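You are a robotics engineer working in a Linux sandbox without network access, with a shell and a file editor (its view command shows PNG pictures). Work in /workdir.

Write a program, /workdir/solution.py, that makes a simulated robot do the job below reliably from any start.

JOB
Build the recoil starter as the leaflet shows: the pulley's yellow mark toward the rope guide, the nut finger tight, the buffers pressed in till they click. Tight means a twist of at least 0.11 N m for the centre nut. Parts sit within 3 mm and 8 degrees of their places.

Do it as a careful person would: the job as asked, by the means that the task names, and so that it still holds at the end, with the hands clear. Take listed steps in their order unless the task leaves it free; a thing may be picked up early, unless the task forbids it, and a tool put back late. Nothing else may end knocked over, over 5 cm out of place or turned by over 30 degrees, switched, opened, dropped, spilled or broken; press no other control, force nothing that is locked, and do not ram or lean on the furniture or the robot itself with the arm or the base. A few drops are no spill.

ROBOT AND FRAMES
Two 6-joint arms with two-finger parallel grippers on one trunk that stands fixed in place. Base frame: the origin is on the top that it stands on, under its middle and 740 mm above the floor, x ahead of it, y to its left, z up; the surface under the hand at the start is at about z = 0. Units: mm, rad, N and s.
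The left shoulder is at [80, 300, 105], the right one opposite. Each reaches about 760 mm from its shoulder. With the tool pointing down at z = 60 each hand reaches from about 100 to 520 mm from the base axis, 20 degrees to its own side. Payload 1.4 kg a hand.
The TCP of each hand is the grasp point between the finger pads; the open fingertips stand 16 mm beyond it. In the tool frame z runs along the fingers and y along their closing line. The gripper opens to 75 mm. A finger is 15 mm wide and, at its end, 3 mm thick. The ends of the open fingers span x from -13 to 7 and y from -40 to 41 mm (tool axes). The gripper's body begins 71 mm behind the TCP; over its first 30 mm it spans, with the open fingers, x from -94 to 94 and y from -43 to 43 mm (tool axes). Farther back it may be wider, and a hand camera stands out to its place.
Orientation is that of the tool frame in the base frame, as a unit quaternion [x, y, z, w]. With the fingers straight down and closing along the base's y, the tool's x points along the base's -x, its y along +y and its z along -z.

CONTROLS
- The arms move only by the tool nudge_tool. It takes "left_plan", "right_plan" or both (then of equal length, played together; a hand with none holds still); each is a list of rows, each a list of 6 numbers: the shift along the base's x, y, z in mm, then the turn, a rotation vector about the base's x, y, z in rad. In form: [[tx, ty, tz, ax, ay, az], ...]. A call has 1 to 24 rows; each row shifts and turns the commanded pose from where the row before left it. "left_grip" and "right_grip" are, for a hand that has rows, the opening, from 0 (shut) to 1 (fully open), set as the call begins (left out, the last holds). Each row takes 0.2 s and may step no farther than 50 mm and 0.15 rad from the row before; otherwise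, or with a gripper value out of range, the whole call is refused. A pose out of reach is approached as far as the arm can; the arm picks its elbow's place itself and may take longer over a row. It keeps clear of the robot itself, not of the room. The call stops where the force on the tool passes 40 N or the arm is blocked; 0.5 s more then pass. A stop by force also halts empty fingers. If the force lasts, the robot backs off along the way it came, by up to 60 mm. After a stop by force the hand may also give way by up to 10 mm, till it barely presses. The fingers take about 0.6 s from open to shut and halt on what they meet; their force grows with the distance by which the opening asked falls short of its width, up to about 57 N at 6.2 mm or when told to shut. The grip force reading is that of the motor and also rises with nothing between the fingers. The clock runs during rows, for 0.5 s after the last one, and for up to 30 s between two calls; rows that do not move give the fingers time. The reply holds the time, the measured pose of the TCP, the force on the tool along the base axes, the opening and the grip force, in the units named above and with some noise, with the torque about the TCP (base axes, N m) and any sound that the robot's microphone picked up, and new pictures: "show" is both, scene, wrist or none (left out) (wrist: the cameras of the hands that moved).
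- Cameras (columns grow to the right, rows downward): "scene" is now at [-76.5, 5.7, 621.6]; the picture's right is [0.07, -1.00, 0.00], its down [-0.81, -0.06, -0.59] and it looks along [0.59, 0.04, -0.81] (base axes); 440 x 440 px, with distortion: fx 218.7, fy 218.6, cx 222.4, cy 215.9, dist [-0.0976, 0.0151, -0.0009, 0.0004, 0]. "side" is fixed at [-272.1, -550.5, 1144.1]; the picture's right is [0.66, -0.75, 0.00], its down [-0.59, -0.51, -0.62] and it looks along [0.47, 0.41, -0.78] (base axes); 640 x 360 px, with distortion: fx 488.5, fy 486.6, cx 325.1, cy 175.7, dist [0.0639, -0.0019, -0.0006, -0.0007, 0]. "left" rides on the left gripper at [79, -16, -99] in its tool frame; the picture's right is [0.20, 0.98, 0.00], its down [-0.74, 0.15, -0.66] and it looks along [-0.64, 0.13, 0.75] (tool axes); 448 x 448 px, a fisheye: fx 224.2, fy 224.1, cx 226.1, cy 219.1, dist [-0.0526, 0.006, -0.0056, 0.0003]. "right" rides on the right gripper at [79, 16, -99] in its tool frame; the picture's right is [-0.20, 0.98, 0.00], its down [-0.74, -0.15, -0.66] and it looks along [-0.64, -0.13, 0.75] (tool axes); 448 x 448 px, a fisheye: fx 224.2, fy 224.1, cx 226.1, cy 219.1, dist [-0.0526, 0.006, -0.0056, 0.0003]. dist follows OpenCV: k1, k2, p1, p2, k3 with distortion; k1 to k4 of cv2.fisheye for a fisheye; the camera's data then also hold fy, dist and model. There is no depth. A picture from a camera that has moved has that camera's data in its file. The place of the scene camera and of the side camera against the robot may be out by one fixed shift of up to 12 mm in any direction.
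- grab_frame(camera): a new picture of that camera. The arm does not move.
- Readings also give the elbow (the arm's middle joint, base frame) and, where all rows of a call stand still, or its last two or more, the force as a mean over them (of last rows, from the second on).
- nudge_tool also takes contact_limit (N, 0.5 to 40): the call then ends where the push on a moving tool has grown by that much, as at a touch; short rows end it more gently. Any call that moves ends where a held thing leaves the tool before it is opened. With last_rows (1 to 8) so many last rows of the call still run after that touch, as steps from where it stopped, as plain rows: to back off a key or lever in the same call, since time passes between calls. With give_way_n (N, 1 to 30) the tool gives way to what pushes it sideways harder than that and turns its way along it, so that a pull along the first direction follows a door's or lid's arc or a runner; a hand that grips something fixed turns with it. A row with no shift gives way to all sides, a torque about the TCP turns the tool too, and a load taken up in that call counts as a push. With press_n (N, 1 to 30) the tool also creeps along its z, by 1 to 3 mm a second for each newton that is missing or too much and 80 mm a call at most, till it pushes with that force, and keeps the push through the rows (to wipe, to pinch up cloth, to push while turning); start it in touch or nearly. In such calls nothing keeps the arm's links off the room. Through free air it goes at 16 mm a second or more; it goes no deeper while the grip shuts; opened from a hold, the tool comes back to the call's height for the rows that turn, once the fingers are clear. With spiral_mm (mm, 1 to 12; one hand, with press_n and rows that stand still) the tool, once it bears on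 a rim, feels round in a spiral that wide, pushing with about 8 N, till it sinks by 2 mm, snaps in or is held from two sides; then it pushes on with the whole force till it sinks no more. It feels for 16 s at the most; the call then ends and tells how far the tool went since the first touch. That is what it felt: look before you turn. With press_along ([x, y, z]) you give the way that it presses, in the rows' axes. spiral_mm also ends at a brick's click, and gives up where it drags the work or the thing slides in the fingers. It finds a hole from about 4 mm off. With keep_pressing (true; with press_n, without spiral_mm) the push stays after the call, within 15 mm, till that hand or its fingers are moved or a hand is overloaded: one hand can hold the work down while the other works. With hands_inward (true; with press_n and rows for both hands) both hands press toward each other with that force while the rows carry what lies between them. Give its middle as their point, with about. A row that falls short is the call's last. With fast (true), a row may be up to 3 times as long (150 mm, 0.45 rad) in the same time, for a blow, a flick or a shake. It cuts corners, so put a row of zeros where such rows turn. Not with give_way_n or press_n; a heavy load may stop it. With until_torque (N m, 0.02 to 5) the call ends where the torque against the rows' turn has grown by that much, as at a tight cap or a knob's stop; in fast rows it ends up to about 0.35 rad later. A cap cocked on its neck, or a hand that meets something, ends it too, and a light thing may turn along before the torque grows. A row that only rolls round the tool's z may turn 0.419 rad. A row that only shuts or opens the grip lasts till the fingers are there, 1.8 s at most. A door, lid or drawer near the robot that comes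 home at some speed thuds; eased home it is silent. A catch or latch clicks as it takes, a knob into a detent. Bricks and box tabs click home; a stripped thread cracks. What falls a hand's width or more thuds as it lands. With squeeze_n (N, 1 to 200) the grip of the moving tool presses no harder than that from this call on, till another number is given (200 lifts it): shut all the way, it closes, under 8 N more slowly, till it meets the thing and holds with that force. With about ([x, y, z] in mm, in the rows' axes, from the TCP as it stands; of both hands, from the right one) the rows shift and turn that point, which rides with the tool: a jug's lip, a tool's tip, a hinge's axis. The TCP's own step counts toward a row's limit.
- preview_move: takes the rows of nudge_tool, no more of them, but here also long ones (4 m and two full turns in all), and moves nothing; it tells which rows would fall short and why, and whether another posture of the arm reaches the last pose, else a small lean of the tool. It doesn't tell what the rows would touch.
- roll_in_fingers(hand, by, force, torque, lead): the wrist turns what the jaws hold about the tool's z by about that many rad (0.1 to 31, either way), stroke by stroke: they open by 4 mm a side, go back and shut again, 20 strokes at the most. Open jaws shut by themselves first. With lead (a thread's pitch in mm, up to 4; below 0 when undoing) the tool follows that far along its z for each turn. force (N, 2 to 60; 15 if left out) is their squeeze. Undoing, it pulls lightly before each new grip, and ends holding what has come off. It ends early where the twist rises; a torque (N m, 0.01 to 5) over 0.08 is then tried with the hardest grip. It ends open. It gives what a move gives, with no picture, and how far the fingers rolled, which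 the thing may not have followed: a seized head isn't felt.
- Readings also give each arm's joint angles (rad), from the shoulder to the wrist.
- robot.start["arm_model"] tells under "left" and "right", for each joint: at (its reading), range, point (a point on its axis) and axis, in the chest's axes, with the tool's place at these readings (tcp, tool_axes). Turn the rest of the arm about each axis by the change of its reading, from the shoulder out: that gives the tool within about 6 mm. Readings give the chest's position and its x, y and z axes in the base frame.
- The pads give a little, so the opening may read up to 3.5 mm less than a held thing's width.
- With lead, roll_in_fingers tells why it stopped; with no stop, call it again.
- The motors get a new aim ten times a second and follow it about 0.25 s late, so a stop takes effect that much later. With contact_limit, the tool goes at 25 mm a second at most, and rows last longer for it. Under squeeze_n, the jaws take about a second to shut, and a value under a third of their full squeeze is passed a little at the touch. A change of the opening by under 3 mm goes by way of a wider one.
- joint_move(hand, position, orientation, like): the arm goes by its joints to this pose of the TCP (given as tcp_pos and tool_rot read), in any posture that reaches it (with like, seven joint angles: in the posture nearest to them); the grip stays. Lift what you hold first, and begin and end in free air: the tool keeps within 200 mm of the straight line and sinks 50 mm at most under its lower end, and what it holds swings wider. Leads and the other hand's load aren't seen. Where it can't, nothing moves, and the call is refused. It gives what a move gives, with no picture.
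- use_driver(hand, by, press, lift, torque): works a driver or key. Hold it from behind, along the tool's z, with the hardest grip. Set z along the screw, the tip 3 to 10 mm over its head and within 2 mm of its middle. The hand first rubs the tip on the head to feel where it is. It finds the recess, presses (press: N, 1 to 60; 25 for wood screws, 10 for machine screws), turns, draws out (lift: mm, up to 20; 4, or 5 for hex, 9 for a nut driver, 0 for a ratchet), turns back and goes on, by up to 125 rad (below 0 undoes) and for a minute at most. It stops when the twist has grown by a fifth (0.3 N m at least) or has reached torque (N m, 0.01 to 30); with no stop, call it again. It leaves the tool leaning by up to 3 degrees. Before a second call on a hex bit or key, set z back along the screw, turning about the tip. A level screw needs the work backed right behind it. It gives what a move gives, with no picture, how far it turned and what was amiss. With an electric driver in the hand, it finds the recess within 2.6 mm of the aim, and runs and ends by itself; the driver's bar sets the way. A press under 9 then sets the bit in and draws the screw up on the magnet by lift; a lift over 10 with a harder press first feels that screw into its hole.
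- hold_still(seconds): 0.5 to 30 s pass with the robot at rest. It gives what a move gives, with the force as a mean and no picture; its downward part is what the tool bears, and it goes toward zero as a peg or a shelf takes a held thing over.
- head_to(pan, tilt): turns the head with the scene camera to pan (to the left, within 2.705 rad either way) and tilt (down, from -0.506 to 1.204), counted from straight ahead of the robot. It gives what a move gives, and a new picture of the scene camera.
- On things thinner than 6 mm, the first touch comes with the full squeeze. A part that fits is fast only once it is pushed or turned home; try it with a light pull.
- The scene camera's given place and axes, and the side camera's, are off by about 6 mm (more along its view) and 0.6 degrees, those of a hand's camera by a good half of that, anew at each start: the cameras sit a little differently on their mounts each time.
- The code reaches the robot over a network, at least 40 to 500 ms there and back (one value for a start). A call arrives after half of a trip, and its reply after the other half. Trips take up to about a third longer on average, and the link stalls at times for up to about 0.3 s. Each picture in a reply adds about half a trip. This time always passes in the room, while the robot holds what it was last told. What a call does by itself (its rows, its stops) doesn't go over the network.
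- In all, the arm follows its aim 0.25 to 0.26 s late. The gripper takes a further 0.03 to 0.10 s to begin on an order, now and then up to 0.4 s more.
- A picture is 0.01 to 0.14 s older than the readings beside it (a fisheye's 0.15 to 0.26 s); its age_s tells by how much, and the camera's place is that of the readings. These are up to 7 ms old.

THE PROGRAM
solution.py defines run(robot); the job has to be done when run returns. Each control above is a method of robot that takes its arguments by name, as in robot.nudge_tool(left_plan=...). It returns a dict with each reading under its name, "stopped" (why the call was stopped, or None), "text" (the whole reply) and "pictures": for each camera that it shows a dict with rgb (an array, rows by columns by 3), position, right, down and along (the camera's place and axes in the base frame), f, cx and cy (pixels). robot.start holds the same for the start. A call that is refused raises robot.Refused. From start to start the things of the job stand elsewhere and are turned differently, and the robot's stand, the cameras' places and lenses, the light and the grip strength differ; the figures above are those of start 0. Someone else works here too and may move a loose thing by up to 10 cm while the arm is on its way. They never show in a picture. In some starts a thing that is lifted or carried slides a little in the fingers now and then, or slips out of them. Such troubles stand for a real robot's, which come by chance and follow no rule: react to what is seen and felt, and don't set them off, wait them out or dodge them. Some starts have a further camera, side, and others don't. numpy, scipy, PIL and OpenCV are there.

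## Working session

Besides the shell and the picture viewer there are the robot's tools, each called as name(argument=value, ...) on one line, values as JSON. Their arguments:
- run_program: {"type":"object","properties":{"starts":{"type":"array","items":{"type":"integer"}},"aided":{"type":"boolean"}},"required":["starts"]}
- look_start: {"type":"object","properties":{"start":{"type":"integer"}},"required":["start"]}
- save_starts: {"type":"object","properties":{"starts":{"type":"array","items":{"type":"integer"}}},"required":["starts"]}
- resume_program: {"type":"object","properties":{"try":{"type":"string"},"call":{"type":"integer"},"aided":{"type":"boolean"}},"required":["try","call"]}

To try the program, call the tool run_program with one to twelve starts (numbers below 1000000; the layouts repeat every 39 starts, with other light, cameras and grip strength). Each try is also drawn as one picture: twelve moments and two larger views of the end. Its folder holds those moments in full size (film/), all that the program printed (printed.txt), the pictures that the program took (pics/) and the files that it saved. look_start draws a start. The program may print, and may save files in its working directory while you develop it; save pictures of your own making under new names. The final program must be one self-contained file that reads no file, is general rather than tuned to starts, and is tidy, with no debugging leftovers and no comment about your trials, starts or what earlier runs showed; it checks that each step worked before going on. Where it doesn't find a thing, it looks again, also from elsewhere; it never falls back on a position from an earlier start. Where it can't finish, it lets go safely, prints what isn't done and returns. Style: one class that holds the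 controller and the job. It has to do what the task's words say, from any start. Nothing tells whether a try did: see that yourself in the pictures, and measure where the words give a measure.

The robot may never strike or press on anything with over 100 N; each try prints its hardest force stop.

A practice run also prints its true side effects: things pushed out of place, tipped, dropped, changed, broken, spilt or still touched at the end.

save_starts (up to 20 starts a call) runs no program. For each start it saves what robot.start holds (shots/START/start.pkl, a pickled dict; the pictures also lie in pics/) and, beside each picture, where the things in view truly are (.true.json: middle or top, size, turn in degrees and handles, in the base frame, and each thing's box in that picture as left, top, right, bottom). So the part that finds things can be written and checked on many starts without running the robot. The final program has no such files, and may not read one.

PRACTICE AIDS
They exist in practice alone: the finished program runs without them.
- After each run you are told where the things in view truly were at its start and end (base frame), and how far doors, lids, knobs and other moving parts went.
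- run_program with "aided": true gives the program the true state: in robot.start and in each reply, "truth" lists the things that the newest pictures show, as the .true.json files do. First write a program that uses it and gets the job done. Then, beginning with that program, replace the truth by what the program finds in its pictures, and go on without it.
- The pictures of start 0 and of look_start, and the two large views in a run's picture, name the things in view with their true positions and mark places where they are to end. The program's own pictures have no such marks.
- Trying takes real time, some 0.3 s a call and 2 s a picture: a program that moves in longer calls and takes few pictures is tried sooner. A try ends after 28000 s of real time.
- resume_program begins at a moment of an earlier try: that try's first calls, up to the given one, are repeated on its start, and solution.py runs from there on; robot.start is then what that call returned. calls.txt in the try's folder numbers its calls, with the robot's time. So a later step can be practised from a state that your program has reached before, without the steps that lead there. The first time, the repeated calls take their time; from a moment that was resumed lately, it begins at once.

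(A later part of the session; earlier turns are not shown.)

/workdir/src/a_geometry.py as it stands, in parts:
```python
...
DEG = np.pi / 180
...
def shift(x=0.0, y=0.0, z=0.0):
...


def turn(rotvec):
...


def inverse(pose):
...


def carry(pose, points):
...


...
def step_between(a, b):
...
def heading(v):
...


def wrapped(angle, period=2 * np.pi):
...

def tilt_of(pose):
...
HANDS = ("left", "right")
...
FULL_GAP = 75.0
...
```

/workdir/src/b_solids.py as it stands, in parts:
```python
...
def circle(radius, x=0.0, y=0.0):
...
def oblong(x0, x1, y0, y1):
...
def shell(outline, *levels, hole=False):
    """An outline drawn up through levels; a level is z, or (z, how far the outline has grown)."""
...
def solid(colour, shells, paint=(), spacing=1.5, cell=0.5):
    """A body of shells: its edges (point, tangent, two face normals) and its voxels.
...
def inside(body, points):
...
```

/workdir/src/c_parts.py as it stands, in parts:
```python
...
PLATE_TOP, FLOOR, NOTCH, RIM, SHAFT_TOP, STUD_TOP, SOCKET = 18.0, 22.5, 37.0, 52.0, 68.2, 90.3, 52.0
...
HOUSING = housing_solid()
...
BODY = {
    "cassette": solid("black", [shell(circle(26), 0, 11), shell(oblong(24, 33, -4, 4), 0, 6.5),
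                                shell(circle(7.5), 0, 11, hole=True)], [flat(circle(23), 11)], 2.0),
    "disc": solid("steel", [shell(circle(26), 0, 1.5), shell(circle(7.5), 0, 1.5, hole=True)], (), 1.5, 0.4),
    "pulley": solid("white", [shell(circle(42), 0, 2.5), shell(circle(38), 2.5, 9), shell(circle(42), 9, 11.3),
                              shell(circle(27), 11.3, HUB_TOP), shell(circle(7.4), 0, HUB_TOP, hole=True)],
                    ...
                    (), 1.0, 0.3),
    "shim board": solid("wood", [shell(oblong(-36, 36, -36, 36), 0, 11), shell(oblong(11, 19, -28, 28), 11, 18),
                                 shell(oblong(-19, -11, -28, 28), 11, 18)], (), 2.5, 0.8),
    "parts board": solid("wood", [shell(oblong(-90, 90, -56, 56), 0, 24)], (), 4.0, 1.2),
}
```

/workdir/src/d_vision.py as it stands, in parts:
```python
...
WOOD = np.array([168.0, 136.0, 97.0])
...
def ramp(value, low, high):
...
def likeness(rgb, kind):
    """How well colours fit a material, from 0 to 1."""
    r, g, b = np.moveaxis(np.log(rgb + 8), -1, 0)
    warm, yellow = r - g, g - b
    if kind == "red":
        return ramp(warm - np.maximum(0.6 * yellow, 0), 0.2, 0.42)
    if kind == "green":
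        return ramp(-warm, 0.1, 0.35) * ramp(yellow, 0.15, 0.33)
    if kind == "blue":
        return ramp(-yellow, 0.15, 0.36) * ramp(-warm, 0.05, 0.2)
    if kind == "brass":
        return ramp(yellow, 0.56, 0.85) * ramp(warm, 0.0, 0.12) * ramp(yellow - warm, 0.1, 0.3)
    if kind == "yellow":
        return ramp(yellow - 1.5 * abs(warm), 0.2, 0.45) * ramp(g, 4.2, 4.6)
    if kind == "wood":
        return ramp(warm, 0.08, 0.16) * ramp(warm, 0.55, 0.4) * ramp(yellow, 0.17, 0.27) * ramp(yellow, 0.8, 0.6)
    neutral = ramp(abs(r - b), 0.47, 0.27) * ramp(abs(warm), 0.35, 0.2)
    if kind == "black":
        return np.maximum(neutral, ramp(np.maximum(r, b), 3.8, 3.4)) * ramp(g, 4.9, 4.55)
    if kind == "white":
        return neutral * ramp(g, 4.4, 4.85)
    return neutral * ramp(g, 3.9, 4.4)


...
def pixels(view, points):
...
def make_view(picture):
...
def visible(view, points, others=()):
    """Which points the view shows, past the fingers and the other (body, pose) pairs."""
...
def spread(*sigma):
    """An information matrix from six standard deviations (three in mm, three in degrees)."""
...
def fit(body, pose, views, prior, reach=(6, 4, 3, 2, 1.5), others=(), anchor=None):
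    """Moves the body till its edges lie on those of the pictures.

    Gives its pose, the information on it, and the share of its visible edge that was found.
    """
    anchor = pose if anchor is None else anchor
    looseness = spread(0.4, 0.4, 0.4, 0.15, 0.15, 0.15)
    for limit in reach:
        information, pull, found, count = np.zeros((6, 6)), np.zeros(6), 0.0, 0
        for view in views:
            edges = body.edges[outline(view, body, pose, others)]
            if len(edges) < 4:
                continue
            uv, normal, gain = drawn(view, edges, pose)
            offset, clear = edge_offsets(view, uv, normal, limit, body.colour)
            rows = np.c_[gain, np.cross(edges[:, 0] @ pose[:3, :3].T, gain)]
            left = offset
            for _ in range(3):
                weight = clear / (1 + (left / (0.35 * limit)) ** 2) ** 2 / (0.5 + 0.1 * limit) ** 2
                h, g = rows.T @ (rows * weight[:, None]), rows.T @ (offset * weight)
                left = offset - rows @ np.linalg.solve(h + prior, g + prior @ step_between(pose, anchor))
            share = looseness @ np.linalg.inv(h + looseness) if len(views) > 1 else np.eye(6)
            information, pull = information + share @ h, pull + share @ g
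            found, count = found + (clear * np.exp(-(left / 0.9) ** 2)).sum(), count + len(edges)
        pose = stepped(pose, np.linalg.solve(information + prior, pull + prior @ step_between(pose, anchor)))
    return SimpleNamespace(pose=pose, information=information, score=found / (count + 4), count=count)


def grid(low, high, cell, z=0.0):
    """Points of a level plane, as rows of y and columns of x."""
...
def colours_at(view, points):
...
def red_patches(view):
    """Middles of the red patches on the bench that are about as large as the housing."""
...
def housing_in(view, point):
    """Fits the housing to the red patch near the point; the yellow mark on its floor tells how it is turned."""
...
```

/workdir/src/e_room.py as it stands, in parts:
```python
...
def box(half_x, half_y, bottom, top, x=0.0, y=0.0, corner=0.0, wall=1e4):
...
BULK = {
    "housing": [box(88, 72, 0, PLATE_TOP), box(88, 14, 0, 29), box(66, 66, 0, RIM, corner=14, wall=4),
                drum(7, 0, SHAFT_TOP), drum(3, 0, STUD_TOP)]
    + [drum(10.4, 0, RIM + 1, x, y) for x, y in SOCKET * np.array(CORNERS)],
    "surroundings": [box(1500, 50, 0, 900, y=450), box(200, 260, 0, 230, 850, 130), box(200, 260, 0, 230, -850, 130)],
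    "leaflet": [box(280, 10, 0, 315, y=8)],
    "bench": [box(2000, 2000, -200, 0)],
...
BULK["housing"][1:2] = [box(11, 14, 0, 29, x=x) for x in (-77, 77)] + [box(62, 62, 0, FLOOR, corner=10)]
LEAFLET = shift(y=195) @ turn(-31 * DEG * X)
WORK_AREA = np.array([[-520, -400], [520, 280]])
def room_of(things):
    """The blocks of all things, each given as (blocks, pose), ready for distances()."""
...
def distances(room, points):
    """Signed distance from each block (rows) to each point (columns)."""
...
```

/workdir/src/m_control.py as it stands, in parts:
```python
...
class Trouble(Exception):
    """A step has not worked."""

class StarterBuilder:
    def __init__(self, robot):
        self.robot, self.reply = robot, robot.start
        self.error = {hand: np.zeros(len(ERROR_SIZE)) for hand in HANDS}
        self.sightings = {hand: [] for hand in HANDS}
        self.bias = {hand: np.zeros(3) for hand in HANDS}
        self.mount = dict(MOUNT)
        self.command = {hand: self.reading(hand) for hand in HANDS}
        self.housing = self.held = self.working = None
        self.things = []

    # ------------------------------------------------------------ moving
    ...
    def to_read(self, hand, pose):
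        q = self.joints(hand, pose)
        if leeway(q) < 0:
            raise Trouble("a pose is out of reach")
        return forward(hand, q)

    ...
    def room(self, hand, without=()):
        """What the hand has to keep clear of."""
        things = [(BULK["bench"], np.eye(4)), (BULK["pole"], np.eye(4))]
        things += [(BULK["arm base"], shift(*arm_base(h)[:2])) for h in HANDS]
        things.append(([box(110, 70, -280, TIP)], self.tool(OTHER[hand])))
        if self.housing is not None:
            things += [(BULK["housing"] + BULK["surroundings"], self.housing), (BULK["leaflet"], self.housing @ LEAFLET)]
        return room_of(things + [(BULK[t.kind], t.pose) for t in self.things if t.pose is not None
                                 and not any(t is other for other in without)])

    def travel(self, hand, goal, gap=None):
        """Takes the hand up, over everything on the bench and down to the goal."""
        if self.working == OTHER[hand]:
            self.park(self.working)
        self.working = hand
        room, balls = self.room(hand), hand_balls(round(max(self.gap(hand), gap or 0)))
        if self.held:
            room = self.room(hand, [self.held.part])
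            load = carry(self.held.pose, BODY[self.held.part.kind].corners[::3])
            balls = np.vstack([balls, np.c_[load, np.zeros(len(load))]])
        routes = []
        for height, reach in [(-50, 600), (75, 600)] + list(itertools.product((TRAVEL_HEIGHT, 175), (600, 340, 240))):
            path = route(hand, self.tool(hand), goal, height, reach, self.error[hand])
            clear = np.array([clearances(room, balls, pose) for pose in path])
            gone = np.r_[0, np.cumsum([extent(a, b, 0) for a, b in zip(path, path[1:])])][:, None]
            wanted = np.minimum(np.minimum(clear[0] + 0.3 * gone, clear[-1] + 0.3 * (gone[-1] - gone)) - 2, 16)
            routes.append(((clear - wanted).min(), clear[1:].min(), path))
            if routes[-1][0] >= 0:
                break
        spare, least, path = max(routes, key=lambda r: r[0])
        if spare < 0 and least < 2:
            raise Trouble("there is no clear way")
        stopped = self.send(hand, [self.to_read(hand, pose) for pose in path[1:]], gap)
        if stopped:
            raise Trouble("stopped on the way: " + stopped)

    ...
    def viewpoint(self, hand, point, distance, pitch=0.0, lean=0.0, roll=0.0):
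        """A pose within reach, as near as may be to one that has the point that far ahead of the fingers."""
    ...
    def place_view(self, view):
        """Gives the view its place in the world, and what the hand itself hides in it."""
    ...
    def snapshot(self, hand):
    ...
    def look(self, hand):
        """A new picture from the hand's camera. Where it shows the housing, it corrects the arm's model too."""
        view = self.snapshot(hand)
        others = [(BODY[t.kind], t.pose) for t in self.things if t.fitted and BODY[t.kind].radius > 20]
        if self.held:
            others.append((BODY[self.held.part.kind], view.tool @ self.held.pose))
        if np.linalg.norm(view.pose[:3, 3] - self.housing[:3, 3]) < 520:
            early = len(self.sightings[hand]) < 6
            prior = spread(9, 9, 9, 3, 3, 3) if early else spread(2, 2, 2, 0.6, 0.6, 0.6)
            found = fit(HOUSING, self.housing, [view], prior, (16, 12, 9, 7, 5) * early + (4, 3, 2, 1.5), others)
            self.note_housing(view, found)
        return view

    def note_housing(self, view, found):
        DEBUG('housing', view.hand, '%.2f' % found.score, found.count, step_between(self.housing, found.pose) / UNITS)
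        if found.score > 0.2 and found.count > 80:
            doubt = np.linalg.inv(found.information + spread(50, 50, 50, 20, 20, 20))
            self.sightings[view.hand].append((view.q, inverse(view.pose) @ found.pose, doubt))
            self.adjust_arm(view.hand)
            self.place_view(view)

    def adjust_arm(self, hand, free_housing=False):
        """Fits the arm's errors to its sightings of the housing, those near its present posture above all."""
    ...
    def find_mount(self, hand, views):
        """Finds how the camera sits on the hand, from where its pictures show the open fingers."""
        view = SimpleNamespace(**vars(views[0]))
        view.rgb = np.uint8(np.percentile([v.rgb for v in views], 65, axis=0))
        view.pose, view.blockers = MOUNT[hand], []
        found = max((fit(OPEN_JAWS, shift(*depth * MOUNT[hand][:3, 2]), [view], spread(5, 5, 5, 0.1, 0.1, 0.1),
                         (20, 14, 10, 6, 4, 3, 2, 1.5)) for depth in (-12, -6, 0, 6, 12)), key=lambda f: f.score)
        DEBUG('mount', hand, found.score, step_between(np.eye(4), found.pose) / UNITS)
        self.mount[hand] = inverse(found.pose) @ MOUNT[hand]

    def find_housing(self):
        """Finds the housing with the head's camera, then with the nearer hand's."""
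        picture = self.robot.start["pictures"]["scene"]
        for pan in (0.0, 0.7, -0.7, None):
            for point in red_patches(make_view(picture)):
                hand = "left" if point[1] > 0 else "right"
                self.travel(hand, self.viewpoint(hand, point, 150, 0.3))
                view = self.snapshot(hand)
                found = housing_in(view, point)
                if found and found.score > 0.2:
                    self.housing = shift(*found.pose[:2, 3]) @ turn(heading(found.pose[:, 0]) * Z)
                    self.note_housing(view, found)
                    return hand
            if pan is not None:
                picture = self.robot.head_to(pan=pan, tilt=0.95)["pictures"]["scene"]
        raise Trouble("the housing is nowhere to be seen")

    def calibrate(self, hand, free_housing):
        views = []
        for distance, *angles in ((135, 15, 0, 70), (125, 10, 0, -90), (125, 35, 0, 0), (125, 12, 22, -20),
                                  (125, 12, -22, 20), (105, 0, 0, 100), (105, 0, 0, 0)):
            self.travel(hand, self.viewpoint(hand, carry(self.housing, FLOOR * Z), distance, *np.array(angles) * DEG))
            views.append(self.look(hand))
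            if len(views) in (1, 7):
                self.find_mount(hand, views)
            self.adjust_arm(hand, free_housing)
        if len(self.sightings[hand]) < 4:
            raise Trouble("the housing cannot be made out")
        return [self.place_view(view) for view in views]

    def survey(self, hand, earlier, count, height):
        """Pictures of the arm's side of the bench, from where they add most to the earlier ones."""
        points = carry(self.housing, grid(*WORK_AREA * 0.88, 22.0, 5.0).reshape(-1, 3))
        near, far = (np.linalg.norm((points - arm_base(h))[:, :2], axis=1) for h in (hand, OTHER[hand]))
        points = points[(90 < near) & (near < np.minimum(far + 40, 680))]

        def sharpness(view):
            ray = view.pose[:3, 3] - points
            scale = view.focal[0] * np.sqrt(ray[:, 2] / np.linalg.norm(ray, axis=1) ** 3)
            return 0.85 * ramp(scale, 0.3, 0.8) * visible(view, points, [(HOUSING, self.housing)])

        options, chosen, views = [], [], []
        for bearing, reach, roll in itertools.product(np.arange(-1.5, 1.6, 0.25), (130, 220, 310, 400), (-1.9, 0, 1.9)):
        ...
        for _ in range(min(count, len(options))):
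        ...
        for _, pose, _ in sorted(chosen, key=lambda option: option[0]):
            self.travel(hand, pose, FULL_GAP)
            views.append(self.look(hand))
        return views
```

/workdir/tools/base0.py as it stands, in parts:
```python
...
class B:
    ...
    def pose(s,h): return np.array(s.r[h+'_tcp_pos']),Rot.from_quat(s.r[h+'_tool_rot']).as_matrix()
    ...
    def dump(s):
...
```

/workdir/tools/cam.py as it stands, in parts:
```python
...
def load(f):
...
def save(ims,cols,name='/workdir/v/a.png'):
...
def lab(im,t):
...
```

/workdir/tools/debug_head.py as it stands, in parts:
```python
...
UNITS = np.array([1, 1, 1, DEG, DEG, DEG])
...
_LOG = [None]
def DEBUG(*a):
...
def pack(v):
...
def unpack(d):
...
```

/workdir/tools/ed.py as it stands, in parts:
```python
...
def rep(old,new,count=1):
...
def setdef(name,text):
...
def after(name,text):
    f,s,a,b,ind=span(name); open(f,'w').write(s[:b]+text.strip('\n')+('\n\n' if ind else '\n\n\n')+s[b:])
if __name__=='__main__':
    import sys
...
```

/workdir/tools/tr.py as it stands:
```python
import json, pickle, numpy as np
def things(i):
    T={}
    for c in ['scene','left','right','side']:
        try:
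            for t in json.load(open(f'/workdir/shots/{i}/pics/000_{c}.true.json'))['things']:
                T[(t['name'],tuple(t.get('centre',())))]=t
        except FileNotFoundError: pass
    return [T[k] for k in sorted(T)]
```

```bash
cd /workdir && ./py - <<'E'
from ed import *
rep("(600, 340, 240)))","(600, 340, 240, 110)))")
rep("for v in views], 65, axis=0)","for v in views], 85, axis=0)")
rep('''            early = len(self.sightings[hand]) < 6
            prior = spread(9, 9, 9, 3, 3, 3) if early else spread(2, 2, 2, 0.6, 0.6, 0.6)
            found = fit(HOUSING, self.housing, [view], prior, (16, 12, 9, 7, 5) * early + (4, 3, 2, 1.5), others)
            self.note_housing(view, found)
''','''            prior = spread(2, 2, 2, 0.6, 0.6, 0.6)
            self.note_housing(view, fit(HOUSING, self.housing, [view], prior, (6, 4, 3, 2, 1.5), others))
''')
rep("        DEBUG('housing', view.hand, '%.2f' % found.score, found.count, step_between(self.housing, found.pose) / UNITS)\n        if found.score > 0.2 and found.count > 80:","        DEBUG('  housing', view.hand, *([found.score, found.count, step_between(self.housing, found.pose) / UNITS] if found else []))\n        if found and found.score > 0.27 and found.count > 80:")
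rep("if found and found.score > 0.2:","if found and found.score > 0.27:")
setdef('calibrate','''
    def calibrate(self, hand, free_housing):
        """Finds an arm's errors from pictures of the housing, taken with the wrist at many angles."""
        views, middle = [], carry(self.housing, FLOOR * Z)
        for distance, *angles in ((150, 15, 0, 0), (135, 15, 0, 80), (125, 10, 0, -90), (125, 35, 0, 0),
                                  (125, 12, 22, -20), (125, 12, -22, 20), (105, 0, 0, 100), (105, 0, 0, 0)):
            if self.try_travel(hand, self.viewpoint(hand, middle, distance, *np.array(angles) * DEG)):
                views.append(self.snapshot(hand))
                self.note_housing(views[-1], housing_in(views[-1], middle))
        if len(self.sightings[hand]) < 4:
            raise Trouble("the housing cannot be made out")
        self.find_mount(hand, views)
        self.adjust_arm(hand, free_housing)
        return [self.place_view(view) for view in views]
''')
after('travel','''
    def try_travel(self, hand, goal):
        try:
            self.travel(hand, goal, FULL_GAP)
        except NoWay:
            return False
        return True
''')
rep('raise Trouble("there is no clear way")','raise NoWay("there is no clear way")')
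rep('raise Trouble("a pose is out of reach")','raise NoWay("a pose is out of reach")')
rep('''class StarterBuilder:''','''class NoWay(Trouble):
    """A move cannot be made; nothing has moved."""


class StarterBuilder:''')
rep('''            self.travel(hand, pose, FULL_GAP)
            views.append(self.look(hand))''','''            if self.try_travel(hand, pose):
                views.append(self.look(hand))''')
E
cat > tools/replay.py <<'E'
from dev import *
import json
from tr import things
def replay(d):
    i=int(d.split('start')[1])
    class R: start=pickle.load(open(f'shots/{i%39}/start.pkl','rb'))
    b=StarterBuilder(R); V=[]; n={h:0 for h in HANDS}; first=None
    point=red_patches(make_view(R.start['pictures']['scene']))[0]
    for f in sorted(glob.glob(d+'/pics/*.png')):
        h=f.split('_')[-1][:-4]
        if '/000_' in f or h not in HANDS: continue
        p=cam.load(f); R.grab_frame=lambda camera:dict(pictures={h:p}); n[h]+=1; first=first or h; N=7+(h==first)
        if n[h]<=N:
            v=b.snapshot(h); found=housing_in(v,point)
            if b.housing is None: b.housing=shift(*found.pose[:2,3])@turn(heading(found.pose[:,0])*Z)
            b.note_housing(v,found); V.append(v)
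            if n[h]==N: b.find_mount(h,V[-N:]); b.adjust_arm(h,h==first)
        else: V.append(b.look(h))
    pickle.dump(dict(views=[pack(b.place_view(v)) for v in V],state={k:x for k,x in vars(b).items() if k not in('robot','reply')}),open(f'data/sv{i}.pkl','wb'))
if __name__=='__main__':
    for d in sys.argv[1:]: print(d); replay(d)
E
./py tools/replay.py runs/009_* > v/rep.txt; awk '/runs/{printf "\n%s ",$1} /housing/{printf "%.2f ",$3} /mount/{printf "M%.2f ",$3}' v/rep.txt | sed 's/0\././g'
```

```text
runs/009_start0 .50 .51 .51 .44 .50 .49 .44 .54 M.76 .36 .34 .40 .00 .36 .50 .47 .50 .54 .44 .50 .48 .48 .53 M.67 .34 .00 .00 .00 .35 .49 .41 
runs/009_start1 .48 .40 .51 .40 .49 .46 .46 .49 M.77 .43 .40 .35 .38 .26 .51 .51 .45 .45 .46 .50 .42 M.71 .36 .32 .36 .00 .00 
runs/009_start12 .52 .56 .52 .43 .50 .50 .48 .53 M.76 .38 .35 .44 .56 .55 .44 .50 .54 .46 .50 .47 .49 .55 M.67 .40 .47 .00 .37 .42 .33 
runs/009_start16 .54 .52 .57 .50 .55 .54 .52 .56 M.76 .44 .43 .45 .00 .37 .39 .49 .36 .45 .42 .48 .48 .45 M.80 .28 .30 .45 
runs/009_start2 .53 .53 .54 .47 .52 .52 .50 .56 M.76 .45 .49 .54 .56 .45 .49 .53 .40 .48 .44 .48 .52 M.68 
runs/009_start21 .47 .54 .46 .40 .45 .48 .44 .51 M.74 .33 .34 .00 .30 .39 .40 .49 .54 .44 .49 .49 .47 .54 M.78 .43 .00 .00 .38 .38 .43 
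runs/009_start26 .53 .51 .54 .44 .52 .53 .53 .54 M.80 .43 .57 .56 .46 .46 .51 .52 .43 .46 .49 .51 .48 .50 M.78 .32 .34 .44 .33 .00 .45 .00 
runs/009_start27 .50 .52 .54 .46 .50 .50 .48 .54 M.76 .46 .49 .52 .45 .00 .50 .55 .47 .49 .47 .48 .48 M.71 .51 .00 .00 .00 .35 .34 
runs/009_start3 .50 .48 .51 .47 .51 .53 .48 .52 M.80 .33 .37 .37 .33 .36 .42 .45 
runs/009_start31 .48 .56 .45 .39 .48 .49 .46 .52 M.72 .31 .31 .40 .49 .50 .40 .46 .50 .41 .47 .46 .45 .52 M.76 .33 .00 .00 .33 .33 .34 
runs/009_start33 .52 .52 .52 .46 .50 .51 .48 .54 M.79 .43 .38 .42 .49 .52 .42 .43 .50 .40 .43 .43 .40 .43 M.73 
runs/009_start6 .49 .48 .54 .44 .49 .50 .52 .53 M.68 .54 
```

```bash
cd /workdir && cat > tools/sv.py <<'E'
from dev import *
from tr import things
SV=[0,1,2,3,12,16,21,26,27,31,33]
NAME={'spring cassette':'cassette','spring cover disc':'disc','rope pulley':'pulley','pawl':'pawl','friction bush':'bush','pawl retainer':'retainer','centre nut':'nut','rope guide':'guide','air baffle':'baffle','corner buffer':'buffer','shim board':'shim board','starter parts board':'parts board'}
def loadsv(i,f=None):
    S=pickle.load(open(f or f'data/sv{i}.pkl','rb'))
    class R: start=pickle.load(open(f'shots/{i%39}/start.pkl','rb'))
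    b=StarterBuilder(R); vars(b).update({k:v for k,v in S['state'].items() if k in('error','sightings','mount','housing','bias')}); return b,[unpack(d) for d in S['views']]
E
./py - <<'E'
from sv import *
ims=[]
for i in (1,21,27,31):
    b,V=loadsv(i); pts=carry(b.housing,grid((-400,-300),(520,240),1.2,5.0)); acc=0; W=1e-30
    for v in V:
        rgb,seen=colours_at(v,pts); c=pts[::6,::6]; vis=cv2.resize(ndimage.binary_erosion(visible(v,c.reshape(-1,3),[(HOUSING,b.housing)]).reshape(c.shape[:2]),border_value=1).astype(np.float32),pts.shape[1::-1])
        ray=v.pose[:3,3]-pts; w=(ray[...,2]**2/np.linalg.norm(ray,axis=-1)**3*250)**8*seen*vis
        acc=acc+rgb*w[...,None]; W=W+w
    ims.append(lab(np.uint8(np.clip(acc/W[...,None],0,255))[::-1],i))
save(ims,2)
E
```

```text
(no output)
```

View /workdir/v/a.png

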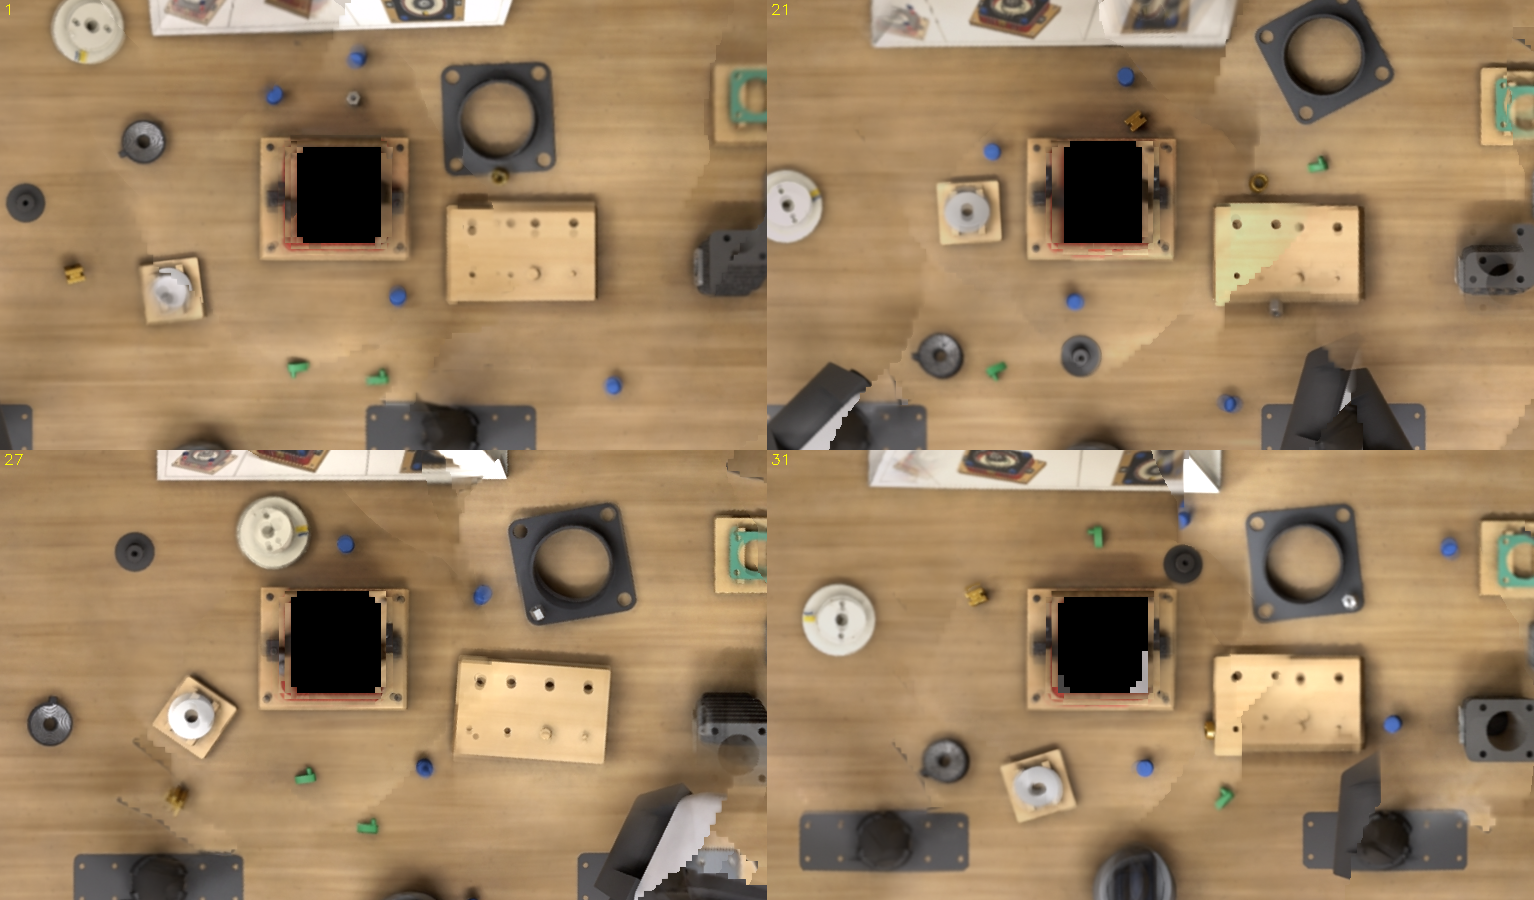

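```bash
cd /workdir && cat > src/f_finding.py <<'E'
# ---------------------------------------------------------------- finding things on the bench

CELL = 2.0
GOOD_FIT = 0.3


def middle_of(kind, pose):
    return carry(pose, BODY[kind].middle)


def resting(kind, rest, yaw, spot):
    """The pose of a thing that lies in that way and heading, with its middle over the spot."""
    pose = turn(yaw * Z) @ rest
    pose[:3, 3] = spot - np.r_[middle_of(kind, pose)[:2], carry(pose, BODY[kind].corners)[:, 2].min()]
    return pose


def headings(kind, rest, step):
    """Headings, about a step apart, in which a thing that lies in that way looks different."""
    period = 2 * np.pi / (KIND[kind].order if abs(rest[2, 2]) > 0.9 else 1 + KIND[kind].reversible)
    return np.linspace(0, period, int(np.ceil(period / step - 0.01)), endpoint=False)


def ground(points, things):
    """The height of the bench, or of the flat things on it, under each point."""
    flat_points = points.reshape(-1, 3)
    heights = np.zeros(len(flat_points))
    for blocks, pose in things:
        near = np.flatnonzero(np.linalg.norm(flat_points[:, :2] - pose[:2, 3], axis=1) < 120)
        for block in blocks:
            top = carry(pose, (block[2] + block[5] - 0.1) * Z)
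            level = top[2] - (flat_points[near, :2] - top[:2]) @ pose[:2, 2] / pose[2, 2]
            on = distances(room_of([([block], pose)]), np.c_[flat_points[near, :2], level])[0] < 0
            heights[near[on]] = np.maximum(heights[near[on]], level[on] + 0.1)
    return heights.reshape(points.shape[:-1])


def mosaic(views, points, others):
    """The colours of a grid of points, each from the views that show it best, and where any view shows it."""
    coarse = points[::3, ::3]
    total, weights = np.zeros(points.shape, np.float32), np.full(points.shape[:2], 1e-20, np.float32)
    for view in views:
        ray = view.pose[:3, 3] - coarse
        weight = 250 * ray[..., 2] ** 2 / np.linalg.norm(ray, axis=-1) ** 3
        near = weight > 0.13
        near[near] = visible(view, coarse[near], others)
        weight = ndimage.binary_erosion(near, border_value=1) * weight ** 7
        weight = np.kron(weight, np.ones((3, 3)))[:points.shape[0], :points.shape[1]]
        for window in ndimage.find_objects(np.uint8(weight > 0)):
            total[window] += colours_at(view, points[window])[0] * weight[window][..., None]
            weights[window] += weight[window]
    seen = weights > 1e-12
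    return np.where(seen[..., None], total / weights[..., None], WOOD).astype(np.float32), seen


@functools.lru_cache(maxsize=None)
def stencil(kind, yaw):
    """A filter that answers to the thing's footprint and against the band round it."""
    body = BODY[kind]
    band = 3 if body.radius < 20 else 5
    half = CELL * (int(body.radius / CELL) + band + 2)
    points = carry(turn(-yaw * Z), grid((-half, -half), (half + 1, half + 1), CELL)) + body.middle * [1, 1, 0]
    inner = np.any([inside(body, points + z * Z) for z in (0.7, 5)], axis=0)
    if body.radius < 20:
        inner = ndimage.binary_fill_holes(inner)
    outer = ndimage.binary_dilation(inner, iterations=band + 2) & ~ndimage.binary_dilation(inner, iterations=2)
    return np.float32(inner / inner.sum() - outer / outer.sum())


def likely_places(kind, rgb, count):
    """Cells of a mosaic, each with a heading, where the colours suggest the thing."""
    colour = BODY[kind].colour
    like = likeness(rgb, "grey" if colour == "black" or kind == "disc" else colour)
    yaws = headings(kind, np.eye(4), 15 * DEG) if kind in FLAT_THINGS else [0.0]
    answers = np.array([cv2.filter2D(like, -1, stencil(kind, yaw)) for yaw in yaws])
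    best = answers.max(0)
    peaks = np.argwhere((best == ndimage.maximum_filter(best, int(0.4 * BODY[kind].radius) + 2)) & (best > 0.12))
    peaks = sorted(map(tuple, peaks), key=lambda cell: -best[cell])[:count]
    return [(cell, yaws[answers[(..., *cell)].argmax()]) for cell in peaks]


def best_views(views, kind, point, others, count=3):
    """The nearest views that show the surroundings of the point from above."""
    radius = 0.5 * BODY[kind].radius
    around = point + radius * np.array([X, -X, Y, -Y, 0.3 * Z])
    ranked = []
    for view in views:
        ray = view.pose[:3, 3] - point
        distance = np.linalg.norm(ray)
        if distance < 330 + 4 * radius + 0.4 * ray[2] and ray[2] > 0.42 * distance:
            share = visible(view, around, others).mean()
            ranked += [(distance ** 1.5 / np.sqrt(ray[2]) / share, view)] * int(share > 0.7)
    return [view for _, view in sorted(ranked, key=lambda pair: pair[0])[:count]]


def match(kind, spot, yaw, views, others):
    """The pose, among all the ways in which the thing can lie at the spot, that fits the views best."""
    body = BODY[kind]
    level, loose = spread(8, 8, 1.2, 1, 1, 20), spread(3, 3, 3, 9, 9, 9)
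    scale = views[0].focal[0] / np.linalg.norm(views[0].pose[:3, 3] - spot)
    reach = np.array([3, 2.2, 1.6, 1.2]) * max(1.2, scale * (1.2 + body.radius / 30))
    starts = [resting(kind, rest, angle, spot) for rest in KIND[kind].rests
              for angle in ([yaw] if kind in FLAT_THINGS else headings(kind, rest, KIND[kind].step))]
    rough = sorted((fit(body, pose, views[:2], level, reach, others) for pose in starts), key=lambda f: -f.score)
    best = max((fit(body, f.pose, views, level, (3, 2, 2, 1.5), others) for f in rough[:4]), key=lambda f: f.score)
    if len(views) > 1:
        tilted = max((fit(body, f.pose, views, loose, (4, 3, 3, 2, 2, 1.5, 1.5), others) for f in rough[:3]),
                     key=lambda f: f.score)
        if tilted.score > 1.12 * best.score:
            return tilted
    return best


def overlap(a, b):
    """Whether two finds are the same thing on the bench."""
    small, large = sorted(BODY[find.kind].radius for find in (a, b))
    apart = np.linalg.norm((middle_of(a.kind, a.pose) - middle_of(b.kind, b.pose))[:2])
    if a.kind in FLAT_THINGS or b.kind in FLAT_THINGS:
        return a.kind in FLAT_THINGS and b.kind in FLAT_THINGS and apart < 0.8 * large
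    return apart < 0.75 * large


def finds(kinds, known, views, points, fixed):
    """Fits of the known things that the views show, and of these kinds wherever they seem to be."""
    found = []
    for thing in known:
        middle = middle_of(thing.kind, thing.pose)
        chosen = best_views(views, thing.kind, middle, fixed)
        if not chosen:
            found.append(thing)
            continue
        again = fit(BODY[thing.kind], thing.pose, chosen, spread(3, 3, 1, 1, 1, 5), (6, 4, 3, 2, 1.5), fixed)
        found.append(SimpleNamespace(kind=thing.kind, pose=again.pose, score=again.score))
    rgb = mosaic(views, points, fixed)[0] if kinds else None
    for kind in kinds:
        for cell, yaw in likely_places(kind, rgb, KIND[kind].count + 4):
            chosen = best_views(views, kind, points[cell], fixed)
            if chosen:
                found.append(match(kind, points[cell], yaw, chosen, fixed))
    return found


E
./py - <<'E'
from ed import *
setdef('finds','')
s=open('src/c_parts.py').read()
s=s.replace('''[shell(oblong(-90, 90, -56, 56), 0, 24)], (), 4.0, 1.2),
}
''','''[shell(oblong(-90, 90, -56, 56), 0, 18)], (), 4.0, 1.2),
}
SHEET = solid("white", [shell(oblong(-210, 210, 0, 310), -4, 0)], (), 10, 1.0)
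COLUMN = solid("black", [shell(circle(45), 0, 400)], (), 50, 5.0)


def kind_of(count=1, order=24, rests=(), reversible=False, step=30):
    """order: how often it looks the same in a full turn; rests: turns by which it can lie other than upright."""
    return SimpleNamespace(count=count, order=order, rests=[np.eye(4), *rests], reversible=reversible, step=step * DEG)


ON_SIDE, UPSIDE_DOWN = turn(np.pi / 2 * X), turn(np.pi * X)
PAWL_ON_BACK, PAWL_ON_BELLY = (turn(-np.pi / 2 * Y) @ turn(angle * DEG * Z) for angle in (-12, 160.5))
KIND = {
    "cassette": kind_of(order=1, step=15),
    "disc": kind_of(),
    "pulley": kind_of(order=1, step=12),
    "pawl": kind_of(2, 1, [PAWL_ON_BACK, PAWL_ON_BELLY, UPSIDE_DOWN]),
    "bush": kind_of(rests=[ON_SIDE], reversible=True),
    "retainer": kind_of(),
    "nut": kind_of(order=6, rests=[turn(np.pi / 2 * Y)], reversible=True, step=20),
    "guide": kind_of(order=2, rests=[ON_SIDE, turn(np.pi / 2 * Y)]),
    "baffle": kind_of(order=4),
    "buffer": kind_of(4, rests=[ON_SIDE, UPSIDE_DOWN]),
    "shim board": kind_of(order=2),
    "parts board": kind_of(order=2),
}
FLAT_THINGS = ("parts board", "shim board", "baffle")
''').replace('solid("wood"','solid("pale"')
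open('src/c_parts.py','w').write(s)
rep('''    if kind == "black":
''','''    if kind == "pale":
        return ramp(g, 5.02, 5.15) * ramp(yellow, 0.1, 0.2)
    if kind == "grey":
        return np.maximum(neutral, ramp(np.maximum(r, b), 3.8, 3.4))
    if kind == "black":
''')
rep('box(280, 10, 0, 315, y=8)','box(213, 157, -20, 1, y=155)')
rep('LEAFLET = shift(y=195) @ turn(-31 * DEG * X)','LEAFLET = shift(y=195) @ turn(59 * DEG * X)')
rep('''            things += [(BULK["housing"] + BULK["surroundings"], self.housing), (BULK["leaflet"], self.housing @ LEAFLET)]
''','''            things.append((BULK["housing"] + BULK["surroundings"], self.housing))
            things += [(BULK["leaflet"], self.housing @ pose) for pose in self.leaflet]
''')
rep('''        self.things = []
''','''        self.leaflet = [shift(x) @ LEAFLET for x in (-70, -35, 0, 35, 70)]
        self.things = [SimpleNamespace(kind=kind, pose=None, score=0.0, fitted=False)
                       for kind in KIND for _ in range(KIND[kind].count)]
''')
after('survey','''
    def find_leaflet(self, views):
        """Narrows down where the leaflet may stand."""
        foot = carry(self.housing @ LEAFLET, np.c_[np.linspace(-270, 270, 9), np.full(9, 30), np.zeros(9)])
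        views = sorted(views, key=lambda view: -visible(view, foot).sum())[:6]
        found = max((fit(SHEET, self.housing @ pose, views, spread(30, 30, 2, 1, 1, 4), (20, 15, 10, 7, 5, 3, 2))
                     for pose in self.leaflet), key=lambda f: f.score)
        DEBUG('leaflet', found.score, step_between(LEAFLET, inverse(self.housing) @ found.pose) / UNITS)
        if found.score > GOOD_FIT:
            self.leaflet = [inverse(self.housing) @ found.pose]

    def floors(self, without=None):
        """The flat things on which a part may lie."""
        return [(BULK["housing"][:1] + BULK["housing"][3:4], self.housing)] + [
            (BULK[t.kind][:1 + (t.kind == "baffle")], t.pose)
            for t in self.things if t.kind in FLAT_THINGS and t.kind != without and t.pose is not None]

    def screens(self):
        """The large things that can hide a part, as (body, pose)."""
        columns = [(COLUMN, shift(*foot[:2])) for foot in (np.zeros(3), *map(arm_base, HANDS))]
        return columns + [(HOUSING, self.housing), (SHEET, self.housing @ self.leaflet[len(self.leaflet) // 2])]

    def take_stock(self, views, wanted=None):
        """Checks the loose things against new pictures, and seeks in them the wanted kind and what is missing."""
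        points = carry(self.housing, grid(*WORK_AREA, CELL))
        behind = carry(inverse(self.screens()[-1][1]), points)
        free = (abs(behind[..., 0]) > 225) | (behind[..., 2] > 4)
        for kinds in (FLAT_THINGS, [kind for kind in KIND if kind not in FLAT_THINGS]):
            loose = [t for t in self.things if t.kind in kinds and not t.fitted]
            screens, finds = self.screens(), []
            if kinds is not FLAT_THINGS:
                points[..., 2] = ground(points, self.floors())
            for thing in (t for t in loose if t.pose is not None):
                chosen = best_views(views, thing.kind, middle_of(thing.kind, thing.pose), screens)
                again = fit(BODY[thing.kind], thing.pose, chosen, spread(3, 3, 1, 1, 1, 5), others=screens)
                again = again if chosen else thing
                if again.score > 0.7 * GOOD_FIT:
                    finds.append(SimpleNamespace(kind=thing.kind, pose=again.pose, score=again.score))
            sought = [kind for kind in kinds if kind == wanted
                      or sum(f.kind == kind and f.score > GOOD_FIT for f in finds) < sum(t.kind == kind for t in loose)]
            rgb = mosaic(views, points + 7 * Z, screens) if sought else None
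            for kind in sought:
                for cell, yaw in likely_places(kind, rgb, free, KIND[kind].count + 4):
                    spot = points[cell] + 7 * Z * (kind == "disc" and points[cell][2] > 8)
                    chosen = best_views(views, kind, spot + 6 * Z, screens)
                    found = match(kind, spot, yaw, chosen, screens) if chosen else None
                    DEBUG('   cand', kind, spot, found and found.score)
                    if found and found.score > GOOD_FIT:
                        finds.append(SimpleNamespace(kind=kind, pose=found.pose, score=found.score))
            taken = []
            for find in sorted(finds, key=lambda f: -f.score):
                thing = next((t for t in loose if t.kind == find.kind and not any(t is u for u in taken)), None)
                if thing and not any(overlap(find, other) for other in taken):
                    thing.pose, thing.score = find.pose, find.score
                    taken.append(thing)
            for thing in loose:
                if not any(thing is other for other in taken):
                    thing.pose = None
''')
rep('''    seen = weights > 1e-12
    return np.where(seen[..., None], total / weights[..., None], WOOD).astype(np.float32), seen''','''    return np.where(weights[..., None] > 1e-12, total / weights[..., None], WOOD).astype(np.float32)''')
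rep("best, and where any view shows it.","best.")
rep("def likely_places(kind, rgb, count):","def likely_places(kind, rgb, free, count):")
rep("    best = answers.max(0)\n","    best = answers.max(0) * free\n")
E
cat >> tools/sv.py <<'E'
def compare(b,T,show=True):
    T=[t for t in T if t['name'] in NAME]; A=[];B=[]
    def near(t,f=lambda p:p):
        c=[(np.linalg.norm(f(middle_of(x.kind,x.pose))[:2]-t['centre'][:2]),k) for k,x in enumerate(b.things) if x.kind==NAME[t['name']] and x.pose is not None]
        return b.things[min(c)[1]] if c and min(c)[0]<35 else None
    for t in T:
        x=near(t)
        if x: A.append(middle_of(x.kind,x.pose)[:2]); B.append(t['centre'][:2])
    M=cv2.estimateAffinePartial2D(np.float32(A),np.float32(B),ransacReprojThreshold=3)[0]; f=lambda p:np.r_[M@np.r_[p[:2],1],p[2]]; out=[]
    for t in T:
        x=near(t,f); k=NAME[t['name']]
        if not x: out.append('MISS-%s%s'%(k,[round(y.score,2) for y in b.things if y.kind==k and y.pose is not None])); continue
        d=f(middle_of(k,x.pose))-t['centre']; ti=tilt_of(x.pose)/DEG; tt=t['tilt']
        if KIND[k].reversible: ti,tt=min(ti,180-ti),min(tt,180-tt)
        dy=wrapped(heading(x.pose[:,0])+heading(M[:,0])-t['yaw']*DEG,2*np.pi/KIND[k].order)/DEG if tt<10 and KIND[k].order<24 else 0
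        bad=np.linalg.norm(d)>3 or abs(ti-tt)>4 or abs(dy)>4
        out.append('%s%02d'%(k[:3],x.score*100)+('<%s t%.0f/%d y%.0f>'%(d.round().astype(int),ti,tt,dy) if bad else ''))
    return ' '.join(out)
if __name__=='__main__':
    import dev; dev._LOG[0]=open('v/log.txt','w')
    for i in map(int,sys.argv[1:]) if sys.argv[1:] else SV:
        b,V=loadsv(i); t=time.time(); DEBUG('START',i); b.find_leaflet(V); b.take_stock(V); print(i,'%.0fs'%(time.time()-t),compare(b,things(i%39)),flush=True)
E
./py tools/sv.py; grep leaflet v/log.txt | cut -c12-
```

```text
0 22s baf69 nut52<[ 0  1 -3] t0/0 y-0> buf74 buf79<[ 1  0 -4] t1/0 y0> buf66<[ 0 -1 -3] t6/0 y0> buf80 bus34 paw70 paw75 ret66 gui48 pul60 MISS-shim board[np.float64(0.31)] cas59 dis64 MISS-parts board[]
1 22s baf64 nut53<[1 1 0] t16/0 y2> buf78 buf85<[ 1  0 -4] t2/0 y0> buf70 buf80 MISS-bush[] paw62 paw56 ret43 gui49 pul59 MISS-cassette[] MISS-disc[np.float64(0.64)] MISS-parts board[]
2 22s baf70 nut65<[-1  2 -1] t10/0 y1> buf54<[-2 -1 -2] t0/0 y0> buf71<[-1 -3 -3] t0/0 y0> buf59<[-3 -6  0] t89/0 y0> buf84 MISS-bush[] paw74 paw71 ret52 gui52 pul63 MISS-shim board[np.float64(0.33)] cas60 dis68
3 20s baf76 nut52<[-1  1  0] t0/0 y-11> buf68 buf81 buf65 buf80 bus47<[ 0 -1  2] t76/90 y0> paw62 paw70 ret64 gui51 pul64 cas57 MISS-disc[]
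12 22s baf71 nut38<[-6 -3  2] t90/90 y0> buf77 buf80<[ 1  0 -3] t1/0 y0> buf73<[ 0  0 -4] t7/0 y0> buf81 bus36 paw64 paw53<[ 3 -7  0] t92/90 y0> ret67 gui45 pul60 MISS-shim board[np.float64(0.34)] cas58 MISS-disc[]
16 19s baf33<[-1 -1  0] t1/0 y45> nut59 buf74 buf80 buf82<[ 0  0 -3] t1/0 y0> buf79 bus30 paw74 paw80<[0 0 3] t89/90 y0> ret55 gui41 pul48 cas58 dis73 MISS-parts board[]
21 23s baf73 buf59<[ 0 -1 -3] t0/0 y0> buf85<[ 0 -2 -4] t2/0 y0> buf82<[ 1  1 -4] t7/0 y0> buf78<[ 0 -1 -3] t2/0 y0> bus32<[-2  1 -2] t0/0 y0> paw66 paw62 ret33 gui50 pul52 MISS-shim board[np.float64(0.31)] MISS-cassette[] MISS-disc[np.float64(0.57)] MISS-parts board[]
26 22s baf76 nut55 buf73 buf81 buf90 buf68<[6 1 1] t77/0 y0> paw70 paw74 ret70 gui46<[-3  0 -1] t1/0 y2> pul54<[-4 -1 -2] t0/0 y-1> MISS-shim board[np.float64(0.34)] cas62 dis67 MISS-parts board[]
27 23s baf63 MISS-nut[np.float64(0.36)] buf68<[ 0  1 -4] t0/0 y0> buf72 buf88 buf76<[ 0  1 -3] t1/0 y0> paw73 paw67 ret68 gui50 pul62 MISS-shim board[np.float64(0.33)] cas63 dis69
31 24s baf53 MISS-nut[np.float64(0.33)] buf70<[-3  0 -2] t5/0 y0> buf70<[-1  1 -3] t1/0 y0> buf84<[ 1  0 -1] t12/0 y0> buf72 bus37 paw60 paw68 ret65<[ 1 -1 -3] t2/0 y0> gui43 pul58 MISS-cassette[] MISS-disc[np.float64(0.61)] MISS-parts board[]
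33 19s baf69 nut50 buf65<[-1  0 -4] t3/0 y0> MISS-buffer[np.float64(0.71), np.float64(0.66)] MISS-buffer[np.float64(0.71), np.float64(0.66)] buf70 MISS-bush[] paw47<[ 3 -3  4] t0/90 y0> paw66 ret56 gui50 pul57 MISS-shim board[np.float64(0.36)] MISS-cassette[] MISS-disc[np.float64(0.6)]
leaflet 0.71 [-1.77  6.37  4.08  1.11 -0.19 -0.17]
leaflet 0.70 [-6.94  6.38  3.53  0.53  0.14  1.94]
leaflet 0.77 [-41.8    6.27   4.43  -0.19   0.1    1.95]
leaflet 0.72 [-17.99   7.13   2.7    0.06  -0.32   2.62]
leaflet 0.73 [-1.58  5.7   3.64  0.39 -0.16 -0.2 ]
leaflet 0.74 [-1.21  7.76  4.27 -0.31  0.23  1.81]
leaflet 0.59 [-61.52 -12.92   5.23   0.37   0.     0.3 ]
leaflet 0.79 [14.97  3.72  3.78  0.33 -0.13 -0.52]
leaflet 0.73 [-1.42  4.59  4.44 -0.25  0.01 -0.13]
leaflet 0.66 [-67.07  -4.3    3.73  -0.23   0.22  -0.79]
leaflet 0.74 [-11.29  -3.8    4.62  -0.15  -0.13  -0.39]/workdir/src/f_finding.py:91: RuntimeWarning: divide by zero encountered in scalar divide
  ranked += [(distance ** 1.5 / np.sqrt(ray[2]) / share, view)] * int(share > 0.7)
```

```bash
cd /workdir && cat > tools/crops.py <<'E'
from sv import *
ims=[]
for name,half in (('friction bush',22),('centre nut',22),('corner buffer',22),('spring cassette',45),('spring cover disc',55),('starter parts board',110)):
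    for i in (0,1,2,3,12,16,21,31,33,27):
        b,V=loadsv(i); T=[t for t in things(i) if t['name']==name]
        vs=T and best_views(V,NAME[name],np.array(T[0]['centre']),b.screens())
        if not vs: ims.append(np.zeros((150,150,3),np.uint8)); continue
        v=vs[0]; c=np.array(T[0]['centre']); u=pixels(v,c); s=75/(1.3*half*224/np.linalg.norm(v.pose[:3,3]-c))
        ims.append(lab(np.uint8(np.clip(cv2.warpAffine(v.rgb,np.array([[s,0,75-s*u[0]],[0,s,75-s*u[1]]]),(150,150),flags=cv2.INTER_CUBIC)*v.balance,0,255)),i))
save(ims,10)
E
./py - <<'E'
from ed import *
rep("""            ranked += [(distance ** 1.5 / np.sqrt(ray[2]) / share, view)] * int(share > 0.7)
""","""            if share > 0.7:
                ranked.append((distance ** 1.5 / np.sqrt(ray[2]) / share, view))
""")
rep("LEAFLET = shift(y=195)","LEAFLET = shift(0, 195, 4)")
E
./py tools/crops.py
```

```text
(no output)
```

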